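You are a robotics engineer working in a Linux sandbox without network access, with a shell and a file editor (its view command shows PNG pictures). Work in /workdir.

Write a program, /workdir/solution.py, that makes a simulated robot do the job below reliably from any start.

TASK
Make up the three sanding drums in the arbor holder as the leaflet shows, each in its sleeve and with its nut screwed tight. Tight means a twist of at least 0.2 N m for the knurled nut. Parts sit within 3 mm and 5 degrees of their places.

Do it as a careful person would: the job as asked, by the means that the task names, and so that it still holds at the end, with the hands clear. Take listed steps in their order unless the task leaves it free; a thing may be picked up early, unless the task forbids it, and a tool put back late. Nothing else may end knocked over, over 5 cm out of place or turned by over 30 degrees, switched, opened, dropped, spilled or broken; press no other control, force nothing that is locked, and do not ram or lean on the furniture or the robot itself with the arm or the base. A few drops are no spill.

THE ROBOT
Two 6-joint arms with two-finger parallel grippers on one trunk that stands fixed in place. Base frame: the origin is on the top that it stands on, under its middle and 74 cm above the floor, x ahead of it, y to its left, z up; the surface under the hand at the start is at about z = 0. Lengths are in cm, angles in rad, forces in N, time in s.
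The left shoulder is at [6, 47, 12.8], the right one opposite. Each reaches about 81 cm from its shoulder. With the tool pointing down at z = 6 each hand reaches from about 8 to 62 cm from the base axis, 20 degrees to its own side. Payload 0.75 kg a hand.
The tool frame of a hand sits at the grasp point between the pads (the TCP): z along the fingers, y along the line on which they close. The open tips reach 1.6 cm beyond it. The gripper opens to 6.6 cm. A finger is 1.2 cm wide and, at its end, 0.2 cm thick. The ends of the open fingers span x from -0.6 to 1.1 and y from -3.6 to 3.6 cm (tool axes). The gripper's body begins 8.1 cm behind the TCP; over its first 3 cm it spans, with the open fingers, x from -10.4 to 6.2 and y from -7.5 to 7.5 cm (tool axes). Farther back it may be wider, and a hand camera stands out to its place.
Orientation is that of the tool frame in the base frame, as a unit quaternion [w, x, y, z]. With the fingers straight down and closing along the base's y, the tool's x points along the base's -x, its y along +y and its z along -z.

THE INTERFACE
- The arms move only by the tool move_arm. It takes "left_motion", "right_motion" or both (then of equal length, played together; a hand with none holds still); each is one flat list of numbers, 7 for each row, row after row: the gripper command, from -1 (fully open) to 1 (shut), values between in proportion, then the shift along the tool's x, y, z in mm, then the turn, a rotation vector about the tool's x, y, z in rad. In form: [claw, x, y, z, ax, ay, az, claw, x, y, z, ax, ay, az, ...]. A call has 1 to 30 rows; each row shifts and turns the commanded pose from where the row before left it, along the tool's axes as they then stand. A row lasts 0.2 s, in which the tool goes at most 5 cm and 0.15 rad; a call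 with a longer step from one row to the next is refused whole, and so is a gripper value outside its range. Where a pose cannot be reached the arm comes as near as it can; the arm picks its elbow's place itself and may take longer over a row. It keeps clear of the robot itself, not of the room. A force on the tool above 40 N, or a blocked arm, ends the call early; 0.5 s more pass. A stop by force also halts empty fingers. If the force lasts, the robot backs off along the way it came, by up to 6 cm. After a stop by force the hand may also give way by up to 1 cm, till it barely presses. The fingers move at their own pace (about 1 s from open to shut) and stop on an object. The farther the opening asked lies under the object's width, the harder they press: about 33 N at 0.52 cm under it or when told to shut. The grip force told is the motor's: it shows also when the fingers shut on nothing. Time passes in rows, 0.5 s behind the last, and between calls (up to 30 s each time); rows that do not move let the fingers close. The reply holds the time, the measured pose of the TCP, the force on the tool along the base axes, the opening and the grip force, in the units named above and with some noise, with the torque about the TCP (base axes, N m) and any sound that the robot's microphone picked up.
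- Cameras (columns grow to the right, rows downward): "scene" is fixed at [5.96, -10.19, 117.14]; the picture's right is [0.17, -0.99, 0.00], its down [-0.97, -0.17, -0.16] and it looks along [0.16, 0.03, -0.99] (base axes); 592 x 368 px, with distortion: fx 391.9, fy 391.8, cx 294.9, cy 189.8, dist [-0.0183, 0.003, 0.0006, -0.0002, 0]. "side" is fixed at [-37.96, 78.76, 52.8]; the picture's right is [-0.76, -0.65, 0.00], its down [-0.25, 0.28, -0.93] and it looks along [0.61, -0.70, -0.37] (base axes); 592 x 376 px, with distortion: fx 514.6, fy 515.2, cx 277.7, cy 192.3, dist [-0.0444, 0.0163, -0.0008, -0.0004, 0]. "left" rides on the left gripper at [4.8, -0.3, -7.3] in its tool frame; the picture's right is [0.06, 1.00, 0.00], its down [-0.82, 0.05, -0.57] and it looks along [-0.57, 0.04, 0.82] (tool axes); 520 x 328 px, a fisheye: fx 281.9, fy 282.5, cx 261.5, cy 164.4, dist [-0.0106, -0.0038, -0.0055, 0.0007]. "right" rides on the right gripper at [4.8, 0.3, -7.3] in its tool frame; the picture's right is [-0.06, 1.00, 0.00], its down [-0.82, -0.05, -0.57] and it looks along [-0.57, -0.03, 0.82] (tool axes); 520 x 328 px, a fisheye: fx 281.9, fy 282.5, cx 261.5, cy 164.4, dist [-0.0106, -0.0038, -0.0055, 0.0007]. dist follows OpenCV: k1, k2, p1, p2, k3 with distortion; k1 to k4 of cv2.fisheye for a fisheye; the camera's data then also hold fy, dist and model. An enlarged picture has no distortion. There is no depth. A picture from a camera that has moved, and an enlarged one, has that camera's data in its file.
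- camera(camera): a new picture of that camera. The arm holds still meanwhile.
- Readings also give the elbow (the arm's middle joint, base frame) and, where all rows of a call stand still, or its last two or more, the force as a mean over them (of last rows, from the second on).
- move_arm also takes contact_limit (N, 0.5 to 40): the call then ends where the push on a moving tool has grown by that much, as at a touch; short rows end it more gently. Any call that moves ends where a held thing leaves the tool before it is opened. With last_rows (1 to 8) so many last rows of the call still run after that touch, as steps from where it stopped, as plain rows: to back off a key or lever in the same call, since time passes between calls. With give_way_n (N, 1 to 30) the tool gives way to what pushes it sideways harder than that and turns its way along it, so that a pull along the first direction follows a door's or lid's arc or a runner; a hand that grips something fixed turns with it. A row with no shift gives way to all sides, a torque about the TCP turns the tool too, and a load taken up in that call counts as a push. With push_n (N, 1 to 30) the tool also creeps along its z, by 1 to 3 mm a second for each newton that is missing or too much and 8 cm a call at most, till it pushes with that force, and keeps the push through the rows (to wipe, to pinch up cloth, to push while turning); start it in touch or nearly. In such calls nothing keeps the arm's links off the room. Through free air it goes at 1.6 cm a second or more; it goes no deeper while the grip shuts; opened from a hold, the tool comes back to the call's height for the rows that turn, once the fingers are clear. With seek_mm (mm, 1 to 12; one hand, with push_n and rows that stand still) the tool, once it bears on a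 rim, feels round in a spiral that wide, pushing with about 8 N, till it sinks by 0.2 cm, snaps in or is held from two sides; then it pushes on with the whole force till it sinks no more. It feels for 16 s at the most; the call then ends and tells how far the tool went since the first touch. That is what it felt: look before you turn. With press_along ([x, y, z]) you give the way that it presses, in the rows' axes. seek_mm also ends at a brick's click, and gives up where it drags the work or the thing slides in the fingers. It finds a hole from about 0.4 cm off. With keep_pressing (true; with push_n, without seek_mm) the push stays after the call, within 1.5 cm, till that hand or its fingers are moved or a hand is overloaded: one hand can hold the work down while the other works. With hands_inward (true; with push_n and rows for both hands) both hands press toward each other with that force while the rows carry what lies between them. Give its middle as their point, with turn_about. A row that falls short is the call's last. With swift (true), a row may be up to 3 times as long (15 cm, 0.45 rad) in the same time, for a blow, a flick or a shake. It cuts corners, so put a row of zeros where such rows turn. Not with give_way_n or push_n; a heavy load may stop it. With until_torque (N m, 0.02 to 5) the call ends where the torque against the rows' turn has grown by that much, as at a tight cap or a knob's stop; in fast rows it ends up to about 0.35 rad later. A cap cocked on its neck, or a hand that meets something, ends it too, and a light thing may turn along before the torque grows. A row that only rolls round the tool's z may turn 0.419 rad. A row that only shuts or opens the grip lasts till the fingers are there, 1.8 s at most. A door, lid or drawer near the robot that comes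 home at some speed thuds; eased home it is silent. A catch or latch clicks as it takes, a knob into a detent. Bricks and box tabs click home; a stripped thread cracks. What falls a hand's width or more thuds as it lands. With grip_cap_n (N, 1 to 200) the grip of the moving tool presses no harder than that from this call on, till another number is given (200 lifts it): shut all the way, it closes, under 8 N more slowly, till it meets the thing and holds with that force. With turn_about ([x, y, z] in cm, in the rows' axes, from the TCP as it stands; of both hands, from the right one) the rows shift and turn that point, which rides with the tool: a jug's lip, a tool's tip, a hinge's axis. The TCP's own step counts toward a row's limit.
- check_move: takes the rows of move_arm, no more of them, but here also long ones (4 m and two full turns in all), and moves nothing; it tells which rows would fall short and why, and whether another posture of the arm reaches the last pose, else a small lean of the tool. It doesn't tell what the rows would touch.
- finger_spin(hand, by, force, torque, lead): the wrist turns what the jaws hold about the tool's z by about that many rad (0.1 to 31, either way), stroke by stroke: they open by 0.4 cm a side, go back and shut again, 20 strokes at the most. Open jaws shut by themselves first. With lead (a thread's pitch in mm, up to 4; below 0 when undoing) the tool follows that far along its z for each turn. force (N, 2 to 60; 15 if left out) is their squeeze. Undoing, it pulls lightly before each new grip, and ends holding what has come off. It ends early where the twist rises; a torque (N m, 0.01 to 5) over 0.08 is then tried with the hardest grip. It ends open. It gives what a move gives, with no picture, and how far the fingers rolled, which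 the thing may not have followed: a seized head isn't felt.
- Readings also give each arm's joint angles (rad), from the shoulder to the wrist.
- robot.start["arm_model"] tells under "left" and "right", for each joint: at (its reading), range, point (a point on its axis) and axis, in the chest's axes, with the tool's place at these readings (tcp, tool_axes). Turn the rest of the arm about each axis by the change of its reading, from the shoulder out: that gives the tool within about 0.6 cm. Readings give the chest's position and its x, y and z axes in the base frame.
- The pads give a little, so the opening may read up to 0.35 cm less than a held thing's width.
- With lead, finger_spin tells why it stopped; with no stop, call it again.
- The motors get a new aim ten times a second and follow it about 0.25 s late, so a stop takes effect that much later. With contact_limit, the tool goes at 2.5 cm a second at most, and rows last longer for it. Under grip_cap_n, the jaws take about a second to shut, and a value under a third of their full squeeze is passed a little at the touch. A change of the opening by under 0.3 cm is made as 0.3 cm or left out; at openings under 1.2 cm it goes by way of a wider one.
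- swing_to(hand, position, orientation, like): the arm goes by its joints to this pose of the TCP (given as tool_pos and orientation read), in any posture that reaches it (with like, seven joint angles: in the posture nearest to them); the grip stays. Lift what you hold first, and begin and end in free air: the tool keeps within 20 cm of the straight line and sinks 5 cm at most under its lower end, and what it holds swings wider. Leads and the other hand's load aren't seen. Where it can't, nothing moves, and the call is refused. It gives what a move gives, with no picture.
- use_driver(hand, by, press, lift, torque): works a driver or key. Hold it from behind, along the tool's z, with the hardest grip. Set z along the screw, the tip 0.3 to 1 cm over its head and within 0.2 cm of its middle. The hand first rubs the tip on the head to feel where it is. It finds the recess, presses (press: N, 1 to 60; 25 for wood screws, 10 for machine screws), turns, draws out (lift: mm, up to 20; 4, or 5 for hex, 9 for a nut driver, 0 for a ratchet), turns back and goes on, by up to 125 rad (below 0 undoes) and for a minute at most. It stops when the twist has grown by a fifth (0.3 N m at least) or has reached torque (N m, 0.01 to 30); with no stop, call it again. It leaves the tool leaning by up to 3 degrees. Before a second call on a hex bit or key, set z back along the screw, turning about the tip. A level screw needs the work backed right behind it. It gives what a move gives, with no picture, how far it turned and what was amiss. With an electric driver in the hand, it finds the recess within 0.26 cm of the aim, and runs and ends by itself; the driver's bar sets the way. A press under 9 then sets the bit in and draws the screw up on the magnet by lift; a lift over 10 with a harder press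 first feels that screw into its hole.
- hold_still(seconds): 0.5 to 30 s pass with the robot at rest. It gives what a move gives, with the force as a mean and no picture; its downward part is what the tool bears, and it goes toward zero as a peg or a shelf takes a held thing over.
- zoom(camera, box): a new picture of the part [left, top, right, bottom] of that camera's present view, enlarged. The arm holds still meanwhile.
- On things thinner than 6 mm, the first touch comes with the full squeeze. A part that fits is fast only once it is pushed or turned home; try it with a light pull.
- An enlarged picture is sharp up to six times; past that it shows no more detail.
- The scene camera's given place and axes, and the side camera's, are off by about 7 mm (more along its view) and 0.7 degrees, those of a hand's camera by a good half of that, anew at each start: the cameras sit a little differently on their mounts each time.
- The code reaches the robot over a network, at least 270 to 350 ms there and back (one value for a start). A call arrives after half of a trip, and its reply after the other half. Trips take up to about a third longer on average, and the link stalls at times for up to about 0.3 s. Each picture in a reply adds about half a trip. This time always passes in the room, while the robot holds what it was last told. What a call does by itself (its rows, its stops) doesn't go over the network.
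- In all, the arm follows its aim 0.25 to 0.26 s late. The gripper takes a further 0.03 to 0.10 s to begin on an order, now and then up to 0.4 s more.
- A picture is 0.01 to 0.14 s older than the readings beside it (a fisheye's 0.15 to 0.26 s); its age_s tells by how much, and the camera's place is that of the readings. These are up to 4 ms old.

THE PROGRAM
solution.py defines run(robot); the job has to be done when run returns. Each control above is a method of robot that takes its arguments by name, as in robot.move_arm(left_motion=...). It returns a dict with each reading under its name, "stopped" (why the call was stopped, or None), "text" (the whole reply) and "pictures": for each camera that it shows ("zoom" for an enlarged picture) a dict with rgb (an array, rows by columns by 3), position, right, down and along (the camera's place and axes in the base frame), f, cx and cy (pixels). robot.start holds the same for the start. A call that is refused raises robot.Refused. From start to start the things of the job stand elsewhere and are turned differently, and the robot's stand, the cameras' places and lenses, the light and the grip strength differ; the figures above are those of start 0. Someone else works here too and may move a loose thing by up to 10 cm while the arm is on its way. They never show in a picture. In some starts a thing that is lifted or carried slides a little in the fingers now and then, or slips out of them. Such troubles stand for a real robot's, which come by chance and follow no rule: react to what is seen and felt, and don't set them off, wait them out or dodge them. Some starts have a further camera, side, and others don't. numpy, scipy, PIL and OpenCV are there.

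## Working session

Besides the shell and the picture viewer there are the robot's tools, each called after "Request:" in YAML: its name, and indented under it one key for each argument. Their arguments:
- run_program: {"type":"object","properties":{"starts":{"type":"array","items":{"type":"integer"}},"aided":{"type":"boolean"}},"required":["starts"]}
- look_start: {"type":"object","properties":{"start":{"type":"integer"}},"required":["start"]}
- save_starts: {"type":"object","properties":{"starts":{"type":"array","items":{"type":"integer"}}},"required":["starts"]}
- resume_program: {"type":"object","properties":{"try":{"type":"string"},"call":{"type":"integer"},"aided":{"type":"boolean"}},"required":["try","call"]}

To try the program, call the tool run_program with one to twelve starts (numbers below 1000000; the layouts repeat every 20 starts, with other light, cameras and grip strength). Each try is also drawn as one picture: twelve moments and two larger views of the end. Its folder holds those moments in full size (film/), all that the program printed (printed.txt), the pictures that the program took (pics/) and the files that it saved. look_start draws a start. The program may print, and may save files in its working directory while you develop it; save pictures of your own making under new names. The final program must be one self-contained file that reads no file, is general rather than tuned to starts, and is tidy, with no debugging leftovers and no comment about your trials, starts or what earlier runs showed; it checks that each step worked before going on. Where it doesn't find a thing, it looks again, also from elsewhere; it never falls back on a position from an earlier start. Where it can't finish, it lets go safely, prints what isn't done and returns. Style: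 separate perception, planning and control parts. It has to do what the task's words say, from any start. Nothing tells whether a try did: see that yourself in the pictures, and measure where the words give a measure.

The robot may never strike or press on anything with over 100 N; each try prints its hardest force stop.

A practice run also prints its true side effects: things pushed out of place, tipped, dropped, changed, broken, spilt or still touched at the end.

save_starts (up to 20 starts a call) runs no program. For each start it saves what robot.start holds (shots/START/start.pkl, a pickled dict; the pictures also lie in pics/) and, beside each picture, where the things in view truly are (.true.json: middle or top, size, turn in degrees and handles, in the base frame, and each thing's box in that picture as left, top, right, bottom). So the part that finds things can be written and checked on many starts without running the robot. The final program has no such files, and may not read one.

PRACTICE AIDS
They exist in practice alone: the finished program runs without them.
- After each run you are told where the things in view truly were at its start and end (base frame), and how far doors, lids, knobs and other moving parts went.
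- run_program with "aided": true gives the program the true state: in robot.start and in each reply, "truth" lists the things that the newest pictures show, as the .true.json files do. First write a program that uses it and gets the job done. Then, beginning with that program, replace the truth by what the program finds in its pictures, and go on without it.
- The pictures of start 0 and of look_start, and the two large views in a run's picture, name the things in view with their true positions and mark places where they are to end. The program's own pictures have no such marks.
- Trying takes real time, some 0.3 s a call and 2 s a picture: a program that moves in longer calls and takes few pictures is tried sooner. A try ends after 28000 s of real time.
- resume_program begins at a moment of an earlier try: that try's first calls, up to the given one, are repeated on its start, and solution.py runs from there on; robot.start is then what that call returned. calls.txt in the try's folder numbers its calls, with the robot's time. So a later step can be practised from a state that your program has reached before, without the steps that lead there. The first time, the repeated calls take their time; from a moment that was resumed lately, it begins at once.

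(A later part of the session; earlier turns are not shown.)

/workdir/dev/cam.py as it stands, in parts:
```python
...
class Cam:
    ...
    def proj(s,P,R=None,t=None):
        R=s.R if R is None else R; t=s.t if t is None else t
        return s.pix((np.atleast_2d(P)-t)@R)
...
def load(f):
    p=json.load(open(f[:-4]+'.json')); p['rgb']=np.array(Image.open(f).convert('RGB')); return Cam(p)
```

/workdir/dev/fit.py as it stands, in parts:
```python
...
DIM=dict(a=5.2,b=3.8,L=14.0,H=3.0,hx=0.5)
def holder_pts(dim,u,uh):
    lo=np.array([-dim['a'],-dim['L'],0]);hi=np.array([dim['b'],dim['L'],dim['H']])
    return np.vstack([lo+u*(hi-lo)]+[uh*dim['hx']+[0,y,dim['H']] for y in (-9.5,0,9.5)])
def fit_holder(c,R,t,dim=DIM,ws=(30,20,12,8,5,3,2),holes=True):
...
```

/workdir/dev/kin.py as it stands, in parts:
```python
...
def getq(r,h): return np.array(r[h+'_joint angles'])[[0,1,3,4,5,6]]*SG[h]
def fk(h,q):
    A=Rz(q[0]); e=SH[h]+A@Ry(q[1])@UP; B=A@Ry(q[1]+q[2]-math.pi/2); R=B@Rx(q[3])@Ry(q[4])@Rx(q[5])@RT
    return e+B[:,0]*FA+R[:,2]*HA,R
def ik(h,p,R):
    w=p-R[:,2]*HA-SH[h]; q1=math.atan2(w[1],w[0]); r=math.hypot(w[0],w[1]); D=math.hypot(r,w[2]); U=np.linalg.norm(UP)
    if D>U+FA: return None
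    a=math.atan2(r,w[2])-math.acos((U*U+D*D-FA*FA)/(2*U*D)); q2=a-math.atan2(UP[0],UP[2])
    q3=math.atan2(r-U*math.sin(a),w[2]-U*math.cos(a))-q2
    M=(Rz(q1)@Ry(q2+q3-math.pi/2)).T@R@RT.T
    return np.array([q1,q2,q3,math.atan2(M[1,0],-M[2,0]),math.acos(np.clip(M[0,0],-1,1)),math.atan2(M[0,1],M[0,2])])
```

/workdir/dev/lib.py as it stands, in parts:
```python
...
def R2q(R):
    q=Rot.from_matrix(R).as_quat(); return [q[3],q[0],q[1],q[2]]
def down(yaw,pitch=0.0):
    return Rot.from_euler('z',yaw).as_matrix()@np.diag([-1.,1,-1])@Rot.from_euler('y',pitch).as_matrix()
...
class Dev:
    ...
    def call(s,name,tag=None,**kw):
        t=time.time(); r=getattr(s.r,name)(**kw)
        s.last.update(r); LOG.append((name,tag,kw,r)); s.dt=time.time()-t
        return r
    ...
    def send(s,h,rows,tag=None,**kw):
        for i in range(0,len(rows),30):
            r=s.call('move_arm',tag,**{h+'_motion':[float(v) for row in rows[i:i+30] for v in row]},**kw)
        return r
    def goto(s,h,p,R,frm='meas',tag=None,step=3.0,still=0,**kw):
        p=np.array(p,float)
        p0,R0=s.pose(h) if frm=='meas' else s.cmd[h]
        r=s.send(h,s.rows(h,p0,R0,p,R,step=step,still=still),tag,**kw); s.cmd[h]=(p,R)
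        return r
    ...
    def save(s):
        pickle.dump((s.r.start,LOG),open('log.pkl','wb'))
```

Request:
run_program:
  starts: [0,5,9]
  aided: true

```text
start 0: the program ran to its end; ended at 280 s after 196 calls; force stops 0; side effects: none; picture: runs/005_start0/film.png
truly, at the start (base frame, cm): arbor middle [10.5, 12.0, 5.0], turned -90.0 degrees; small rubber drum middle [25.3, 27.2, 2.7], turned 121.0 degrees; small sanding sleeve middle [31.2, -18.9, 2.5], turned 125.0 degrees; arbor middle [10.5, 6.5, 5.0], turned -73.0 degrees; medium rubber drum middle [31.8, 15.5, 2.7], turned -100.0 degrees; medium sanding sleeve middle [25.6, -42.7, 2.5], turned -9.0 degrees; arbor middle [10.5, 1.0, 5.0], turned -56.0 degrees; large rubber drum middle [32.5, 2.4, 2.7], turned 78.0 degrees; large sanding sleeve middle [0.7, -31.4, 2.5], turned 122.0 degrees; knurled nut middle [3.7, 14.9, 0.7], turned -139.0 degrees; knurled nut middle [36.1, -12.2, 0.7], turned 58.0 degrees; knurled nut middle [19.0, -26.4, 0.7], turned 21.0 degrees
truly, at the end (base frame, cm): arbor middle [10.5, 12.0, 5.0], turned -90.0 degrees; small rubber drum middle [25.3, 27.2, 2.7], turned 121.0 degrees; small sanding sleeve middle [31.2, -18.9, 2.5], turned 125.0 degrees; arbor middle [10.5, 6.5, 5.0], turned -73.0 degrees; medium rubber drum middle [31.8, 15.5, 2.7], turned -100.0 degrees; medium sanding sleeve middle [25.6, -42.7, 2.5], turned -9.0 degrees; arbor middle [10.5, 1.0, 5.0], turned -56.0 degrees; large rubber drum middle [32.5, 2.4, 2.7], turned 78.0 degrees; large sanding sleeve middle [0.7, -31.4, 2.5], turned 122.0 degrees; knurled nut middle [3.7, 14.9, 0.7], turned -139.0 degrees; knurled nut middle [36.1, -12.2, 0.7], turned 58.0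 degrees; knurled nut middle [19.0, -26.4, 0.7], turned 21.0 degrees
09  1.47 -0.08  1.44  0.18]
   dq [ 3.  6. 17. -3.  5.  2.] q [-1.31  0.35  1.28 -0.08  1.25 -1.53]
   dq [ 5.  8. 22. -5. -4. -3.] q [-1.44  0.7   0.61  0.12  1.87 -1.11]
   dq [ -3.  -7.  19. -17.   0.   9.] q [ 1.07 -0.04  1.67 -0.04  1.44 -0.96]
   dq [ -2.  -1.   4. -15.  -2.  -2.] q [ 1.23  0.09  1.77 -0.06  1.37  0.87]
   dq [  3.   3.  15. -21.   0.  10.] q [ 1.25  0.27  1.33 -0.03  1.6   0.13]
   dq [ 5. 22.  2. -6.  1.  8.] q [ 1.11  0.    1.85 -0.01  1.33 -0.13]
   dq [ -7.   3.  23.   2.  -0. -12.] q [ 1.4   0.21  1.35 -0.07  1.58  1.31]
   dq [5. 5. 2. 3. 4. 6.] q [ 1.34  0.25  1.49 -0.1   1.49  1.18]
   dq [ 6.  5. 22. -1. -4.  5.] q [ 1.06  0.34  1.17 -0.06  1.83 -1.23]
   dq [-4. 11.  5.  1. -3. -6.] q [ 1.37  0.32  1.4  -0.12  1.46  1.63]
   dq [ 1.  9. 14.  1. -3.  5.] q [1.17 0.48 1.17 0.11 1.71 0.78]
   dq [ 6. 28.  2. -2.  5.  4.] q [ 1.17  0.27  1.33  0.02  1.59 -0.29]
   dq [ -3.  12.  16.  -1.   1. -11.] q [1.27 0.47 1.11 0.04 1.66 1.15]
   dq [ 5. 22. -1. -1.  4.  9.] q [ 1.18 -0.14  1.88 -0.    1.35  0.36]
   dq [-2.  9. 15. -3. -0.  6.] q [ 1.19  0.43  1.29 -0.03  1.52 -0.74]
   dq [ -6.  23.   4.   4.   2. -14.] q [ 1.29  0.05  1.77 -0.07  1.21  0.7 ]
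   dq [-7.  5. 12.  6. -0. -9.] q [ 1.37 -0.33  1.91 -0.01  1.24  1.45]
   dq [ 4.  9. 14.  0.  1.  7.] q [ 1.18  0.3   1.5  -0.01  1.53  0.22]
   dq [ 7. 23. -6. -4.  6.  5.] q [ 1.04 -0.21  1.83 -0.05  1.43 -0.84]
   dq [ -5.   2.  32.  -2.  -8. -10.] q [ 1.31  0.51  1.16 -0.06  1.6   1.17]
   dq [-1. 21.  5. -6. -2.  3.] q [ 0.97  0.01  1.75  0.06  1.32 -1.3 ]
   dq [ -6.  20.   2.   3.   4. -13.] q [ 1.25 -0.17  1.88  0.03  1.26  0.79]
   dq [-2.  5. 17.  3. -1.  8.] q [ 1.25  0.    1.54 -0.08  1.62 -0.01]
   dq [ 7.  7.  2.  1.  5. -5.] q [1.19 0.02 1.67 0.03 1.46 0.44]
   dq [ 3.  8. 20.  2. -0.  5.] q [ 1.12  0.13  1.51 -0.1   1.52 -1.13]
   dq [-6. 17.  6.  3. -1. -8.] q [ 1.36 -0.07  1.91 -0.17  1.27  1.14]
   dq [-5.  6. 23.  3. -5. -9.] q [ 1.39  0.51  0.93 -0.06  1.79  1.53]
   dq [ 8. 30. -4. -2. -2.  5.] q [ 1.3  -0.03  1.72 -0.06  1.46  0.88]
   dq [ 5.  7. 21. -2. -0.  6.] q [ 1.2   0.07  1.55 -0.11  1.44 -0.72]
   dq [-3.  8. 16. -1.  1. -7.] q [ 1.26  0.17  1.53 -0.09  1.56  0.15]
   dq [-3. 32. 12. -0. -2. -9.] q [ 1.38  0.12  1.41 -0.07  1.68  0.92]
   dq [10. 23.  2. -2. -1. 11.] q [ 1.1  -0.05  1.81  0.08  1.32  0.08]
   dq [ 4.  4. 18.  3.  1.  8.] q [ 1.07  0.19  1.65 -0.    1.42 -0.88]
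   dq [-3.  6. 19.  0. -2. -9.] q [ 1.18  0.22  1.56 -0.03  1.42 -0.31]

start 5: the program ran to its end; ended at 276 s after 196 calls; force stops 0; side effects: none; picture: runs/005_start5/film.png
truly, at the start (base frame, cm): arbor middle [10.5, 22.0, 5.0], turned -90.0 degrees; small rubber drum middle [9.9, 30.8, 2.7], turned -27.0 degrees; small sanding sleeve middle [33.1, -4.3, 2.5], turned 14.0 degrees; arbor middle [10.5, 16.5, 5.0], turned -73.0 degrees; medium rubber drum middle [30.4, 25.0, 2.7], turned -165.0 degrees; medium sanding sleeve middle [7.2, -8.3, 2.5], turned -84.0 degrees; arbor middle [10.5, 11.0, 5.0], turned -56.0 degrees; large rubber drum middle [34.9, 12.6, 2.7], turned -67.0 degrees; large sanding sleeve middle [11.6, 0.8, 2.5], turned 143.0 degrees; knurled nut middle [16.4, 27.5, 0.7], turned -37.0 degrees; knurled nut middle [27.5, -14.5, 0.7], turned -32.0 degrees; knurled nut middle [25.3, -23.8, 0.7], turned 42.0 degrees
truly, at the end (base frame, cm): arbor middle [10.5, 22.0, 5.0], turned -90.0 degrees; small rubber drum middle [9.9, 30.8, 2.7], turned -27.0 degrees; small sanding sleeve middle [33.1, -4.3, 2.5], turned 14.0 degrees; arbor middle [10.5, 16.5, 5.0], turned -73.0 degrees; medium rubber drum middle [30.4, 25.0, 2.7], turned -165.0 degrees; medium sanding sleeve middle [7.2, -8.3, 2.5], turned -84.0 degrees; arbor middle [10.5, 11.0, 5.0], turned -56.0 degrees; large rubber drum middle [34.9, 12.6, 2.7], turned -67.0 degrees; large sanding sleeve middle [11.6, 0.8, 2.5], turned 143.0 degrees; knurled nut middle [16.4, 27.5, 0.7], turned -37.0 degrees; knurled nut middle [27.5, -14.5, 0.7], turned -32.0 degrees; knurled nut middle [25.3, -23.8, 0.7], turned 42.0 degrees
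43  0.09  1.49  0.12  1.57 -0.93]
   dq [-7. 19.  7.  5. -1. -4.] q [-1.2  -0.09  1.88  0.    1.25 -0.42]
   dq [ 2. 20. 18.  3. -0.  5.] q [-1.29 -0.11  1.72 -0.06  1.33 -0.95]
   dq [  4.   2.  20. -23.  -8.  13.] q [ 1.17  0.46  1.04  0.07  1.64 -0.4 ]
   dq [  3.  25.  12. -18.  -7.   4.] q [ 1.43  0.32  1.31 -0.16  1.47  0.71]
   dq [  4.   0.  12. -19.  -2.   7.] q [ 1.02  0.4   1.23  0.15  1.53 -1.31]
   dq [ -5.  32.  -1.  -4.   8. -12.] q [ 1.05  0.3   1.47  0.24  1.18 -1.16]
   dq [-2. 10. 17. -0. -1. -7.] q [ 1.25  0.53  0.87 -0.03  1.9  -0.09]
   dq [ 5. 29.  0. -1.  4.  4.] q [ 1.18  0.27  1.27 -0.05  1.54 -0.85]
   dq [-2.  8.  4. -4. -0. -5.] q [ 1.3   0.4   1.31 -0.05  1.51  0.93]
   dq [-4. 13.  8. -2.  2.  7.] q [ 1.31  0.72  0.57 -0.03  1.9   0.18]
   dq [ 4. 34. -3. -2.  9.  6.] q [ 1.21  0.3   1.45 -0.01  1.43 -0.03]
   dq [-4. 11. 14.  1.  3. -6.] q [ 1.43  0.67  0.61 -0.07  1.87  1.32]
   dq [ 1. 34. 15.  3. -5.  7.] q [ 1.38  0.63  0.88 -0.1   1.73  1.2 ]
   dq [ -4.  11.  11.   6.   2. -11.] q [ 1.41  0.76  0.67 -0.12  1.76  1.63]
   dq [  4.   3.  26.  -3. -10.   6.] q [ 1.24  0.71  0.61  0.02  1.87 -0.21]
   dq [ -7.  27.   7.   4.  -2. -10.] q [ 1.27  0.17  1.51 -0.01  1.42  0.45]
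   dq [-3. 11.  9.  1.  3. -8.] q [ 1.35  0.37  1.32 -0.07  1.34  0.75]
   dq [ 3. 10. 12. -2.  2.  7.] q [1.25 0.66 0.91 0.   1.76 0.29]
   dq [ 4. 29.  0. -3.  1.  9.] q [ 1.17  0.09  1.5  -0.06  1.47 -0.71]
   dq [ 2.  9. 18. -3. -6.  3.] q [ 1.1   0.29  1.37  0.05  1.42 -1.16]
   dq [-5. 28.  1.  1.  6. -7.] q [1.33 0.14 1.5  0.01 1.31 0.88]
   dq [ 2. 10. 11.  2.  3.  5.] q [ 1.32  0.36  1.06 -0.08  1.75  0.05]
   dq [ 7. 19. -4. -5.  6. -3.] q [1.27 0.35 1.22 0.03 1.58 0.53]
   dq [ 5. 10. 17.  3. -2.  4.] q [ 1.21  0.48  0.99 -0.1   1.7  -1.06]
   dq [ -7.  34.  -4.   7.   9. -10.] q [ 1.41  0.25  1.5  -0.17  1.37  1.17]
   dq [ 5.  7. 17. -1.  1.  5.] q [ 1.36  0.3   1.28 -0.05  1.57  0.93]
   dq [ 4.  5. 22. -1. -4.  7.] q [ 1.28  0.42  1.05 -0.11  1.59 -0.66]
   dq [-4. 14. 12. -2. -2. -6.] q [ 1.32  0.53  0.98 -0.08  1.75  0.2 ]
   dq [ 6. 34.  2. -4.  3.  2.] q [1.21 0.25 1.42 0.07 1.41 0.19]
   dq [ 6.  8. 19.  3. -3.  5.] q [ 1.17  0.5   1.18  0.01  1.58 -0.78]
   dq [-3.  7. 22.  4. -3. -5.] q [ 1.25  0.57  1.02 -0.03  1.62 -0.24]
   dq [ 4. 35. -1. -2.  6. -3.] q [1.16 0.39 1.34 0.1  1.52 0.3 ]
   dq [ -6.  25.   5.   4.   2. -11.] q [ 1.37  0.02  1.51 -0.05  1.5   0.71]
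   dq [ 3. 11.  9. -5.  6.  7.] q [1.19 0.4  1.22 0.09 1.57 0.2 ]

start 9: the program ran to its end; ended at 276 s after 196 calls; force stops 0; side effects: none; picture: runs/005_start9/film.png
truly, at the start (base frame, cm): arbor middle [20.5, 27.0, 5.0], turned -90.0 degrees; small rubber drum middle [42.5, 32.6, 2.7], turned 113.0 degrees; small sanding sleeve middle [27.3, -13.0, 2.5], turned 18.0 degrees; arbor middle [20.5, 21.5, 5.0], turned -73.0 degrees; medium rubber drum middle [25.6, 39.3, 2.7], turned 72.0 degrees; medium sanding sleeve middle [33.3, -31.7, 2.5], turned -51.0 degrees; arbor middle [20.5, 16.0, 5.0], turned -56.0 degrees; large rubber drum middle [44.4, 6.5, 2.7], turned 151.0 degrees; large sanding sleeve middle [36.1, -18.8, 2.5], turned 154.0 degrees; knurled nut middle [24.2, -22.3, 0.7], turned 41.0 degrees; knurled nut middle [16.0, -12.1, 0.7], turned -99.0 degrees; knurled nut middle [20.2, 9.8, 0.7], turned 16.0 degrees; leaflet middle [60.4, 7.2, 13.3], turned -87.0 degrees
truly, at the end (base frame, cm): arbor middle [20.5, 27.0, 5.0], turned -90.0 degrees; small rubber drum middle [42.5, 32.6, 2.7], turned 113.0 degrees; small sanding sleeve middle [27.3, -13.0, 2.5], turned 18.0 degrees; arbor middle [20.5, 21.5, 5.0], turned -73.0 degrees; medium rubber drum middle [25.6, 39.3, 2.7], turned 72.0 degrees; medium sanding sleeve middle [33.3, -31.7, 2.5], turned -51.0 degrees; arbor middle [20.5, 16.0, 5.0], turned -56.0 degrees; large rubber drum middle [44.4, 6.5, 2.7], turned 151.0 degrees; large sanding sleeve middle [36.1, -18.8, 2.5], turned 154.0 degrees; knurled nut middle [24.2, -22.3, 0.7], turned 41.0 degrees; knurled nut middle [16.0, -12.1, 0.7], turned -99.0 degrees; knurled nut middle [20.2, 9.8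, 0.7], turned 16.0 degrees; locker door middle [27.0, -81.2, 3.7], turned -93.0 degrees
 dq [ 3. 28. -4. -4.  3.  5.] q [-1.13  0.03  1.57  0.12  1.52 -0.64]
   dq [-5. 23.  5.  2. -2. -8.] q [-0.86 -0.06  1.85 -0.03  1.26 -0.07]
   dq [ 6. 22. 18. -1.  2.  7.] q [-0.94 -0.11  1.72 -0.13  1.37 -0.6 ]
   dq [ -0. -11.  16.  -2.  -0.   5.] q [ 1.25  0.63  0.8  -0.15  1.64  0.51]
   dq [  0. -14.  17.   4.   0.   1.] q [ 0.93  0.69  0.82  0.24  1.45 -1.22]
   dq [ -6. -12.  17.  -2.  -5. -10.] q [ 1.15  0.78  0.67 -0.07  1.77  0.76]
   dq [ 5. 37.  4. -1.  1. -0.] q [ 1.07  0.65  0.88 -0.01  1.65 -0.17]
   dq [-5. 32.  5. -1. -1. -3.] q [ 1.11  0.48  1.04 -0.    1.57  0.29]
   dq [-3. 14. 12.  4.  7. -9.] q [ 1.19  0.71  0.74 -0.05  1.57  0.57]
   dq [-4. 31.  5.  0. -1. -4.] q [1.21 0.25 1.24 0.04 1.34 1.28]
   dq [ 7.  8. 17.  1.  0.  2.] q [ 1.02  0.43  1.   -0.05  1.62 -0.87]
   dq [ 4.  8. 20. -1. -4.  1.] q [ 0.97  0.72  0.67  0.06  1.7  -1.27]
   dq [-3. 36. -1.  0.  6. -5.] q [1.15 0.44 1.06 0.04 1.46 0.7 ]
   dq [-3. 12.  2. -0.  2. -6.] q [ 1.23  0.52  1.08 -0.16  1.49  0.97]
   dq [ 5. 15.  8. -4.  5.  5.] q [ 1.19  0.65  0.71 -0.06  1.78  0.75]
   dq [ 2. 28. 14.  4. -3. -4.] q [ 1.38  0.58  0.79 -0.19  1.57  1.18]
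   dq [ 5.  7. 19. -3. -1.  6.] q [1.06 0.61 0.85 0.08 1.63 0.06]
   dq [ 5.  6. 26. -3. -9. -8.] q [1.03 0.81 0.61 0.09 1.83 0.2 ]
   dq [-5. 32.  0.  5.  5. -3.] q [ 1.17  0.3   1.13 -0.02  1.59  0.51]
   dq [ 5. 16.  7. -6.  7.  4.] q [1.07 0.66 0.67 0.11 1.74 0.1 ]
   dq [ 6. 29. 12. -3. -3.  3.] q [ 1.05  0.52  0.81  0.1   1.67 -0.15]
   dq [ 3. 27. 11. -3. -1.  1.] q [ 0.94  0.51  1.01  0.18  1.62 -0.26]
   dq [-3. 34. 15.  3.  1. -7.] q [ 1.15  0.5   0.98 -0.04  1.65  0.47]
   dq [ 4.  5. 28. -2. -7.  4.] q [ 1.02  0.61  0.83  0.1   1.55 -0.62]
   dq [ 3. 28.  7. -5. -5.  2.] q [ 0.86  0.39  0.99  0.16  1.69 -0.74]
   dq [  0.  -7.  51.  -0. -18.  -9.] q [1.17 0.67 0.55 0.04 1.8  0.51]
   dq [ 4. 32.  8.  3. -2.  4.] q [ 1.04  0.5   0.91 -0.03  1.52 -1.06]
   dq [-4. 22. 14.  3.  1. -8.] q [ 1.18  0.5   0.89 -0.08  1.56 -0.17]
   dq [ 0. 12. 14. -4.  0.  6.] q [ 0.81  0.66  0.62  0.22  1.8  -1.26]
   dq [ -4.   7.  24.   2.  -4. -10.] q [1.14 0.75 0.7  0.01 1.66 1.25]
   dq [ 6. 44.  6. -5.  5.  6.] q [ 1.02  0.67  0.69  0.14  1.74 -0.07]
   dq [ 5. 30. 14. -8. -5.  7.] q [ 0.93  0.57  0.9   0.17  1.56 -0.89]
   dq [-4. 17. 15.  0.  4. -1.] q [ 1.29  0.36  1.2  -0.14  1.37  1.34]
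   dq [ 3.  6. 23.  2. -5.  7.] q [ 0.93  0.46  0.91  0.04  1.73 -0.92]
   dq [-5. 10.  4. -1.  4. -9.] q [1.06 0.46 1.1  0.1  1.43 0.05]
```

```bash
cd /workdir; ls runs; grep dq runs/005_start0/printed.txt | head -44
```

```text
002_start0
003_start0
004_start0
004_start5
004_start9
005_start0
005_start5
005_start9
   dq [ -7.  18.  -2.  21.   4. -11.] q [-1.2   0.36  1.05 -0.13  1.64 -0.14]
   dq [-1. 11. 10. 17. -4.  7.] q [-1.31  0.56  0.78 -0.02  1.84 -0.47]
   dq [-5. 30. -1. 17. -1. -4.] q [-1.25  0.5   0.98  0.04  1.63  0.49]
   dq [ 4. 32.  2. -0.  3.  5.] q [-1.29  0.45  1.2   0.    1.41 -0.37]
   dq [ 4.  7. 19. -0. -2. -5.] q [-1.41  0.56  1.01  0.28  1.62  0.33]
   dq [-2. 20. -6.  6. 13. -0.] q [-1.22  0.63  0.76 -0.01  1.78  0.43]
   dq [-3. 31.  2.  5.  3. -2.] q [-1.17  0.46  1.02 -0.03  1.57  0.83]
   dq [-2. 30.  5.  6. -3.  9.] q [-1.12  0.38  1.3  -0.1   1.46  0.72]
   dq [-3. 20. 11.  2. -3.  0.] q [-1.08  0.1   1.44 -0.03  1.47  0.93]
   dq [ 7.  5. 24. -1. -5.  7.] q [-1.32  0.41  1.1  -0.05  1.53 -1.61]
   dq [-2. 25.  3. -1.  3. -5.] q [-1.29  0.17  1.44 -0.07  1.37 -1.  ]
   dq [ 4.  7. 20. -1. -4. -3.] q [-1.3   0.61  0.67 -0.    1.94 -0.3 ]
   dq [-10.  32.  -8.   2.   8. -14.] q [-1.22  0.2   1.3   0.04  1.61  0.3 ]
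   dq [ 0.  5. 27.  6. -5.  0.] q [-1.29  0.51  0.89 -0.12  1.65 -0.94]
   dq [-4.  6. 28.  4. -4. -5.] q [-1.21  0.72  0.75 -0.03  1.73  0.72]
   dq [ 4. 35. -1.  2.  6.  3.] q [-1.33  0.47  1.01 -0.07  1.53 -1.34]
   dq [-5.  8. 15. -1.  3. -7.] q [-1.23  0.54  0.82 -0.1   1.89 -0.39]
   dq [ 4. 33. -2. -2.  2.  0.] q [-1.27  0.5   1.13  0.06  1.67 -0.1 ]
   dq [ 7.  8. 18. -3. -1.  7.] q [-1.33  0.64  0.85  0.02  1.74 -1.43]
   dq [-3. 28.  3.  0.  1. -5.] q [-1.23  0.3   1.33 -0.1   1.43 -0.5 ]
   dq [ -1.  -1.  37.   1. -10.   1.] q [-1.36  0.61  0.92  0.03  1.52 -1.37]
   dq [-7. 30. -4.  0.  9. -5.] q [-1.26  0.28  1.18  0.03  1.71  0.  ]
   dq [ 4. 23.  2. -5.  7.  7.] q [-1.33  0.23  1.26  0.11  1.63 -0.01]
   dq [-4.  8. 23.  2. -4.  8.] q [-1.27  0.74  0.68 -0.05  1.73 -0.26]
   dq [ 2. 19. 15. -1. -4.  2.] q [-1.29  0.22  1.49  0.01  1.33 -0.51]
   dq [ 5. 18. 22. -2.  3. 11.] q [-1.35  0.22  1.3  -0.05  1.41 -1.02]
   dq [-5. 13. 10.  2.  5. -6.] q [-1.2   0.64  0.75 -0.06  1.8   0.36]
   dq [ 4. 36. -5. -6.  8.  9.] q [-1.44  0.45  1.11  0.17  1.57 -0.71]
   dq [ 3.  9. 18.  1. -1.  3.] q [-1.1   0.64  0.83 -0.09  1.79  1.21]
   dq [ 2. 28. -6. -1.  5.  5.] q [-1.16  0.09  1.47 -0.08  1.44  0.18]
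   dq [ 3.  6. 17. -3.  5.  2.] q [-1.31  0.35  1.28 -0.08  1.25 -1.53]
   dq [ 5.  8. 22. -5. -4. -3.] q [-1.44  0.7   0.61  0.12  1.87 -1.11]
   dq [ -3.  -7.  19. -17.   0.   9.] q [ 1.07 -0.04  1.67 -0.04  1.44 -0.96]
   dq [ -2.  -1.   4. -15.  -2.  -2.] q [ 1.23  0.09  1.77 -0.06  1.37  0.87]
   dq [  3.   3.  15. -21.   0.  10.] q [ 1.25  0.27  1.33 -0.03  1.6   0.13]
   dq [ 5. 22.  2. -6.  1.  8.] q [ 1.11  0.    1.85 -0.01  1.33 -0.13]
   dq [ -7.   3.  23.   2.  -0. -12.] q [ 1.4   0.21  1.35 -0.07  1.58  1.31]
   dq [5. 5. 2. 3. 4. 6.] q [ 1.34  0.25  1.49 -0.1   1.49  1.18]
   dq [ 6.  5. 22. -1. -4.  5.] q [ 1.06  0.34  1.17 -0.06  1.83 -1.23]
   dq [-4. 11.  5.  1. -3. -6.] q [ 1.37  0.32  1.4  -0.12  1.46  1.63]
   dq [ 1.  9. 14.  1. -3.  5.] q [1.17 0.48 1.17 0.11 1.71 0.78]
   dq [ 6. 28.  2. -2.  5.  4.] q [ 1.17  0.27  1.33  0.02  1.59 -0.29]
   dq [ -3.  12.  16.  -1.   1. -11.] q [1.27 0.47 1.11 0.04 1.66 1.15]
   dq [ 5. 22. -1. -1.  4.  9.] q [ 1.18 -0.14  1.88 -0.    1.35  0.36]
```

```bash
cd /workdir/dev; cat > cal1.py <<'EOF'
from fit import *
from kin import *
import sys,glob
np.set_printoptions(precision=2,suppress=True,linewidth=160)
DIM.update(a=5.1,b=3.9,H=3.1,hx=.535)
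out={}
for st in (0,5,9):
    start,LOG=pickle.load(open(f'../runs/005_start{st}/log.pkl','rb'))
    ar=[t for t in start['truth'] if t['name']=='arbor']
    H=np.array([ar[0]['centre'][0]+12.1,np.mean([a['centre'][1] for a in ar])-12.5,0])
    D=[]
    for i,(name,tag,kw,r) in enumerate(LOG):
        if name!='camera': continue
        h=tag[0]; c=Cam(r['pictures'][h]); rd=LOG[i-1][3]
        R,t,o=fit_holder(c,c.R,c.t-H,ws=(40,30,20,12,8,5,3,2))
        D.append(dict(h=h,c=c,R=R,t=t,o=o,q=getq(rd,h),rd=rd,qc=ik(h,tag[1],tag[2])))
    out[st]=(H,D)
    print(st,[ (d['o']['ok'].sum(),round(d['o']['rms'],2)) for d in D if d['o']['rms']>.2 or d['o']['ok'].sum()<120])
pickle.dump(out,open('/tmp/cal1.pkl','wb'))
keys=list(DIM)
for st in out:
  G=[d for d in out[st][1] if d['o']['rms']<.2 and d['o']['ok'].sum()>150][::2]
  def res(x):
    dim=dict(zip(keys,x)); o_=[]
    for g,y in zip(G,x[5:].reshape(-1,6)):
        R=g['R']@Rot.from_rotvec(y[:3]).as_matrix(); t=g['t']+y[3:]; o=g['o']; c=g['c']
        ok=o['ok']; o_.append(np.sum((c.proj(holder_pts(dim,o['u'],o['uh'])[ok],R,t)-o['q'][ok])*o['n'][ok],1))
    return np.concatenate(o_)
  r=least_squares(res,np.r_[list(DIM.values()),np.zeros(6*len(G))],loss='cauchy',f_scale=.3,max_nfev=8); print(np.round(r.x[:5],3).tolist(),np.median(abs(r.fun)))
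EOF
time python3 cal1.py
```

```text
0 []
5 []
9 [(np.int64(309), np.float64(0.24))]
[5.103, 3.919, 14.009, 3.15, 0.51] 0.0982485000394218
[5.11, 3.911, 14.003, 3.125, 0.513] 0.09681762952808574
[5.105, 3.912, 13.999, 3.08, 0.52] 0.0920562837091218
real	0m19.645s
user	0m23.890s
sys	0m0.819s
```

```bash
cd /workdir/dev; cat > cal2.py <<'EOF'
from fit import *
from kin import *
np.set_printoptions(precision=2,suppress=True,linewidth=170)
out=pickle.load(open('/tmp/cal1.pkl','rb'))
for st in range(0,20,3):
    s=pickle.load(open(f'../shots/{st}/start.pkl','rb'))
    for h in ('left','right'):
        m=s['arm_model'][h]; c=Cam(s['pictures'][h]); Rt=np.array(m['tool_axes']).T; p=np.array(m['tcp'])+s['chest position']
        print(st,h,(c.t-p)@Rt,np.degrees(Rot.from_matrix(Rt.T@c.R).as_euler('zyx')),c.fx,c.c,c.rgb.shape)
for st in out:
    H,D=out[st]
    for h in ('left','right'):
        G=[d for d in D if d['h']==h]
        Ms=[];
        for d in G:
            p,R=fk(h,d['q']); Ms.append(np.r_[(d['c'].t-p)@R,Rot.from_matrix(R.T@d['c'].R).as_rotvec()])
        M=np.mean(Ms,0); mt,mR=M[:3],Rot.from_rotvec(M[3:]).as_matrix()
        for d in G:
            R=d['c'].R@mR.T; d['qq']=ik(h,d['c'].t-R@mt,R); d['mt']=mt; d['mR']=mR
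        def model(x,d,lvl):
            q=d['qq']+x[:6]
            if lvl>0:
                q=q+x[15:21]*np.tanh((d['qq']-d['qc']-[0,.018,.01,0,0,0])/.002)
            if lvl>1:
                q0=d['qq']; r2=math.sin(q0[1]+.196); r3=math.sin(q0[1]+q0[2]); r5=math.sin(q0[1]+q0[2]+q0[4])
                q=q+[0,x[21]*r2+x[22]*r3,x[23]*r3,x[24]*q0[3],x[25]*r5,0]
            p,R=fk(h,q)
            return p+R@(mt+x[6:9])-H-x[12:15], R@Rot.from_rotvec(x[9:12]).as_matrix()@mR
        def res(x,lvl):
            o=[]
            for d in G:
                t,R=model(x,d,lvl); rv=Rot.from_matrix(d['R']@R.T).as_rotvec()
                pt=d['t']+d['R'][:,2]*10
                o.append(np.r_[(pt-(t+R[:,2]*10))*10,np.degrees(rv)*3])
            return np.r_[np.ravel(o),x[:6]*5,x[6:9]*1,x[9:12]*40,x[12:15]*[.2,.2,2],x[15:]*5]
        for lvl in (0,1,2):
            r=least_squares(res,np.zeros(26),args=(lvl,),loss='soft_l1'); E=r.fun[:6*len(G)].reshape(-1,6)/[1,1,1,3,3,3]
            print(st,h,lvl,'rms mm/deg',E.std(0),'off',np.degrees(r.x[:6]),'cam',r.x[6:9],np.degrees(r.x[9:12]),'H',r.x[12:15]+H)
            if lvl: print('        bl',np.degrees(r.x[15:21]),np.degrees(r.x[21:]))
pickle.dump(out,open('/tmp/cal2.pkl','wb'))
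EOF
time python3 cal2.py
```

```text
0 left [ 4.8  -0.28 -7.32] [ 85.95 -35.01  -2.3 ] 281.9 [261.5 164.4] (328, 520, 3)
0 right [ 4.78  0.26 -7.36] [ 94.32 -34.98   2.5 ] 281.9 [261.5 164.4] (328, 520, 3)
3 left [ 4.77 -0.33 -7.29] [ 85.8  -35.09  -2.35] 281.9 [261.5 164.4] (328, 520, 3)
3 right [ 4.72  0.23 -7.37] [ 94.18 -35.1    2.45] 281.9 [261.5 164.4] (328, 520, 3)
6 left [ 4.74 -0.32 -7.29] [ 85.77 -34.98  -2.5 ] 281.9 [261.5 164.4] (328, 520, 3)
6 right [ 4.72  0.27 -7.33] [ 94.14 -35.     2.3 ] 281.9 [261.5 164.4] (328, 520, 3)
9 left [ 4.76 -0.33 -7.31] [ 85.85 -35.1   -2.33] 281.9 [261.5 164.4] (328, 520, 3)
9 right [ 4.73  0.23 -7.38] [ 94.26 -35.08   2.52] 281.9 [261.5 164.4] (328, 520, 3)
12 left [ 4.82 -0.28 -7.28] [ 85.94 -35.01  -2.32] 281.9 [261.5 164.4] (328, 520, 3)
12 right [ 4.79  0.26 -7.36] [ 94.31 -35.     2.51] 281.9 [261.5 164.4] (328, 520, 3)
15 left [ 4.73 -0.29 -7.3 ] [ 85.71 -35.04  -2.43] 281.9 [261.5 164.4] (328, 520, 3)
15 right [ 4.76  0.31 -7.35] [ 94.08 -35.06   2.38] 281.9 [261.5 164.4] (328, 520, 3)
18 left [ 4.77 -0.25 -7.31] [ 85.81 -34.94  -2.38] 281.9 [261.5 164.4] (328, 520, 3)
18 right [ 4.78  0.29 -7.33] [ 94.19 -34.94   2.44] 281.9 [261.5 164.4] (328, 520, 3)
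0 left 0 rms mm/deg [0.76 0.22 0.4  0.07 0.21 0.04] off [ 0.94 -0.64  0.4  -3.49  1.19  0.05] cam [ 0.13  0.19 -0.55] [-0.05 -0.17 -0.03] H [21.82 -6.38  0.12]
0 left 1 rms mm/deg [0.71 0.23 0.4  0.06 0.22 0.04] off [ 0.9  -0.68  0.41 -3.49  1.22  0.01] cam [ 0.12  0.19 -0.52] [-0.06 -0.17 -0.03] H [21.78 -6.39  0.12]
        bl [-0.03 -0.01 -0.02 -0.01 -0.02 -0.  ] [0. 0. 0. 0. 0.]
0 left 2 rms mm/deg [0.71 0.22 0.38 0.06 0.22 0.04] off [ 0.89  0.    1.01 -3.49  1.23  0.  ] cam [ 0.12  0.19 -0.5 ] [-0.06 -0.17 -0.03] H [21.77 -6.38  0.11]
        bl [-0.03 -0.01 -0.02 -0.01 -0.02 -0.  ] [ 0.04 -0.75 -0.58 -0.02  0.07]
0 right 0 rms mm/deg [0.49 0.32 0.43 0.1  0.17 0.06] off [ 0.08  0.12 -0.05 -0.04 -2.77  1.17] cam [-0.02  0.42  0.19] [ 0.06 -0.49 -0.05] H [23.49 -6.03  0.09]
0 right 1 rms mm/deg [0.49 0.33 0.42 0.1  0.17 0.05] off [ 0.08  0.1  -0.05 -0.05 -2.75  1.18] cam [-0.02  0.42  0.2 ] [ 0.06 -0.49 -0.05] H [23.49 -6.03  0.09]
        bl [-0.   -0.01 -0.01 -0.01 -0.   -0.02] [0. 0. 0. 0. 0.]
0 right 2 rms mm/deg [0.48 0.32 0.41 0.1  0.18 0.05] off [ 0.09 -0.09 -0.84 -0.06 -2.78  1.19] cam [-0.02  0.42  0.21] [ 0.06 -0.48 -0.05] H [23.47 -6.08  0.09]
        bl [-0.   -0.01 -0.01 -0.01  0.   -0.02] [ 0.1   0.06  0.94 -0.22 -0.16]
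5 left 0 rms mm/deg [1.   0.31 0.61 0.11 0.29 0.05] off [-0.6  -0.08 -0.4   2.18  1.8   2.49] cam [-0.03  0.3  -0.25] [-0.14 -0.29 -0.01] H [22.16  4.32  0.26]
5 left 1 rms mm/deg [0.97 0.3  0.6  0.11 0.29 0.05] off [-0.6  -0.18 -0.36  2.18  1.85  2.49] cam [-0.04  0.29 -0.2 ] [-0.14 -0.29 -0.01] H [22.15  4.35  0.25]
        bl [-0.03 -0.02  0.    0.02  0.02 -0.01] [0. 0. 0. 0. 0.]
5 left 2 rms mm/deg [0.97 0.28 0.59 0.11 0.29 0.05] off [-0.62 -1.04 -0.47  2.17  1.87  2.48] cam [-0.04  0.3  -0.04] [-0.14 -0.28 -0.01] H [22.11  4.42  0.12]
        bl [-0.03 -0.02 -0.    0.    0.01 -0.02] [ 0.12  0.68  0.24 -0.79  0.3 ]
5 right 0 rms mm/deg [0.4  0.21 0.28 0.06 0.14 0.05] off [ 0.28 -0.02  0.73 -0.79 -2.72  2.06] cam [-0.51  0.62  0.3 ] [-0.2  -0.16 -0.06] H [23.04  3.94 -0.05]
5 right 1 rms mm/deg [0.39 0.21 0.28 0.06 0.15 0.04] off [ 0.28  0.02  0.69 -0.79 -2.72  2.06] cam [-0.51  0.61  0.29] [-0.2  -0.16 -0.06] H [23.05  3.96 -0.05]
        bl [-0.    0.   -0.01 -0.01 -0.01 -0.03] [0. 0. 0. 0. 0.]
5 right 2 rms mm/deg [0.38 0.2  0.27 0.06 0.15 0.05] off [ 0.28  0.1  -0.45 -0.8  -2.73  2.06] cam [-0.51  0.62  0.25] [-0.2  -0.16 -0.06] H [23.05  3.97 -0.01]
        bl [-0.    0.   -0.02 -0.01 -0.   -0.03] [ 0.01 -0.06  1.14  0.09 -0.21]
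9 left 0 rms mm/deg [0.66 0.2  0.32 0.06 0.22 0.05] off [-1.26  0.56 -0.42  3.64 -0.96  2.33] cam [ 0.04 -0.52  0.66] [ 0.26 -0.25  0.11] H [33.13  9.15 -0.03]
9 left 1 rms mm/deg [0.66 0.19 0.29 0.07 0.22 0.04] off [-1.27  0.53 -0.41  3.64 -0.93  2.33] cam [ 0.04 -0.52  0.68] [ 0.26 -0.25  0.11] H [33.12  9.16 -0.02]
        bl [-0.   -0.02 -0.01 -0.    0.01  0.02] [0. 0. 0. 0. 0.]
9 left 2 rms mm/deg [0.65 0.2  0.28 0.07 0.22 0.04] off [-1.25  0.14 -0.59  3.64 -0.96  2.34] cam [ 0.04 -0.52  0.65] [ 0.26 -0.25  0.11] H [33.15  9.13 -0.03]
        bl [ 0.   -0.02 -0.01 -0.02  0.01  0.02] [-0.12  0.53  0.12 -0.12 -0.16]
9 right 0 rms mm/deg [0.38 0.25 0.43 0.07 0.16 0.05] off [ 0.66 -0.17 -0.11 -1.54 -0.8  -1.73] cam [ 0.15 -0.03  0.69] [ 0.04 -0.03 -0.02] H [32.75  8.96  0.11]
9 right 1 rms mm/deg [0.38 0.24 0.43 0.06 0.16 0.05] off [ 0.66 -0.19 -0.06 -1.54 -0.83 -1.73] cam [ 0.15 -0.03  0.69] [ 0.04 -0.03 -0.02] H [32.75  8.95  0.1 ]
        bl [ 0.   -0.01 -0.01  0.   -0.01 -0.03] [0. 0. 0. 0. 0.]
9 right 2 rms mm/deg [0.37 0.22 0.41 0.07 0.15 0.05] off [ 0.67 -0.99 -0.14 -1.54 -0.76 -1.72] cam [ 0.17 -0.02  0.76] [ 0.04 -0.06 -0.02] H [32.69  8.88  0.13]
        bl [ 0.   -0.   -0.01 -0.   -0.02 -0.03] [ 0.3   0.4   0.23 -0.31  0.05]
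real	0m18.027s
user	0m18.024s
sys	0m0.196s
```

```bash
cd /workdir; cat >> dev/kin.py <<'EOF'
def jac(h,q):
    p,R=fk(h,q); return np.array([(fk(h,q+1e-5*e)[0]-p)/1e-5 for e in np.eye(6)]).T
def fineq(r,h):
    q=getq(r,h); J=jac(h,q); e=np.array(r[h+'_tool_pos'])-fk(h,q)[0]
    return q+J.T@np.linalg.solve(J@J.T+np.eye(3)*(.005/.0004)**2,e)
EOF
cat > dev/e3.py <<'EOF'
def run(robot):
    d=Dev(robot); h='left'; f=open('out.txt','w')
    np.set_printoptions(precision=1,suppress=True,linewidth=170)
    def P(*a): print(*a,file=f,flush=True)
    def swing(p,R):
        d.call('swing_to',hand=h,position=list(map(float,p)),orientation=list(map(float,R2q(R))),like=d.last[h+'_joint angles']); d.cmd[h]=(np.array(p,float),R)
    def lag(): return 1000*(fineq(d.last,h)-ik(h,*d.cmd[h]))
    d.goto('right',[30,-42,24],down(0),frm='cmd')
    swing([22,8,16],down(-1.2)); P('swing',d.last['clock'],lag())
    q0=ik(h,*d.cmd[h])
    for j,st in ((0,2),(1,4),(2,4),(3,2),(4,2),(5,4)):
        o=[];oth=[]
        for k in [1,2,3,4,5,6,7,8,7,6,5,4,3,2,1,0,-1,-2,-3,-4,-3,-2,-1,0]:
            q=q0.copy(); q[j]+=k*st/1000
            d.goto(h,*fk(h,q),frm='cmd'); m=1000*(fineq(d.last,h)-q0); o.append(m[j]); oth.append(m)
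        P('joint',j,'step',st,np.array(o)); P('    range others',np.ptp(oth,axis=0))
    for step in (3,1,.3):
        for z in (19,16,13.5,16):
            d.goto(h,[22,8,z],down(-1.2),frm='cmd',step=step); a=lag()
            d.call('hold_still',seconds=1); b=lag(); d.call('hold_still',seconds=3); P('z',z,step,a,b,lag())
    t=d.last['clock']; swing([22,8,16.2],down(-1.2)); P('small swing',d.last['clock']-t,lag())
    d.grip[h]=1
    d.goto(h,[22.5,-1,9],down(-1.2),frm='cmd'); P('above',d.last[h+'_tool_pos'],lag(),d.last[h+'_contact_force'])
    r=d.goto(h,[22.5,-1,2],down(-1.2),frm='cmd',step=.4,contact_limit=4); P('touch',r[h+'_tool_pos'],r['stopped'],r[h+'_contact_force']); P(r['text'][:200])
    r=d.call('hold_still',seconds=1); P('still',r[h+'_tool_pos'],r[h+'_contact_force'])
    r=d.send(h,[[1,0,0,-10,0,0,0]]*3); P('up 3',r[h+'_tool_pos'],r[h+'_contact_force'])
    r=d.send(h,[[1,0,0,0,0,0,0]]*20,push_n=5); P('push5',r[h+'_tool_pos'],r['stopped'],r[h+'_contact_force']); P(r['text'][:200],r['text'][-300:])
    r=d.send(h,[[1,0,0,0,0,0,0]]*10,push_n=15); P('push15',r[h+'_tool_pos'],r['stopped'],r[h+'_contact_force'])
    r=d.call('hold_still',seconds=1); P('still',r[h+'_tool_pos'],r[h+'_contact_force'])
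    for i in range(6):
        r=d.send(h,[[1,0,0,3,0,0,0]]); P('down 3mm',r[h+'_tool_pos'],r[h+'_contact_force'],r['stopped'])
    for i in range(10):
        r=d.send(h,[[1,0,0,-5,0,0,0]]); P('up 5mm',r[h+'_tool_pos'],r[h+'_contact_force'])
    d.save()
EOF
cat dev/lib.py dev/kin.py dev/e3.py > solution.py
```

```text
(no output)
```

Request:
run_program:
  starts: [0]

```text
start 0: the program ran to its end; ended at 281 s after 206 calls; force stops 0; side effects: none; picture: runs/006_start0/film.png
truly, at the start (base frame, cm): arbor middle [10.5, 12.0, 5.0], turned -90.0 degrees; small rubber drum middle [25.3, 27.2, 2.7], turned 121.0 degrees; small sanding sleeve middle [31.2, -18.9, 2.5], turned 125.0 degrees; arbor middle [10.5, 6.5, 5.0], turned -73.0 degrees; medium rubber drum middle [31.8, 15.5, 2.7], turned -100.0 degrees; medium sanding sleeve middle [25.6, -42.7, 2.5], turned -9.0 degrees; arbor middle [10.5, 1.0, 5.0], turned -56.0 degrees; large rubber drum middle [32.5, 2.4, 2.7], turned 78.0 degrees; large sanding sleeve middle [0.7, -31.4, 2.5], turned 122.0 degrees; knurled nut middle [3.7, 14.9, 0.7], turned -139.0 degrees; knurled nut middle [36.1, -12.2, 0.7], turned 58.0 degrees; knurled nut middle [19.0, -26.4, 0.7], turned 21.0 degrees
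truly, at the end (base frame, cm): arbor middle [10.5, 12.0, 5.0], turned -90.0 degrees; small rubber drum middle [25.3, 27.2, 2.7], turned 121.0 degrees; small sanding sleeve middle [31.2, -18.9, 2.5], turned 125.0 degrees; arbor middle [10.5, 6.5, 5.0], turned -73.0 degrees; medium rubber drum middle [31.8, 15.5, 2.7], turned -100.0 degrees; medium sanding sleeve middle [25.6, -42.7, 2.5], turned -9.0 degrees; arbor middle [10.5, 1.0, 5.0], turned -56.0 degrees; large rubber drum middle [32.5, 2.4, 2.7], turned 78.0 degrees; large sanding sleeve middle [0.7, -31.4, 2.5], turned 122.0 degrees; knurled nut middle [3.7, 14.9, 0.7], turned -139.0 degrees; knurled nut middle [36.1, -12.2, 0.7], turned 58.0 degrees; knurled nut middle [19.0, -26.4, 0.7], turned 21.0 degrees; leaflet middle [50.5, -1.2, 13.3], turned -92.0 degrees
```

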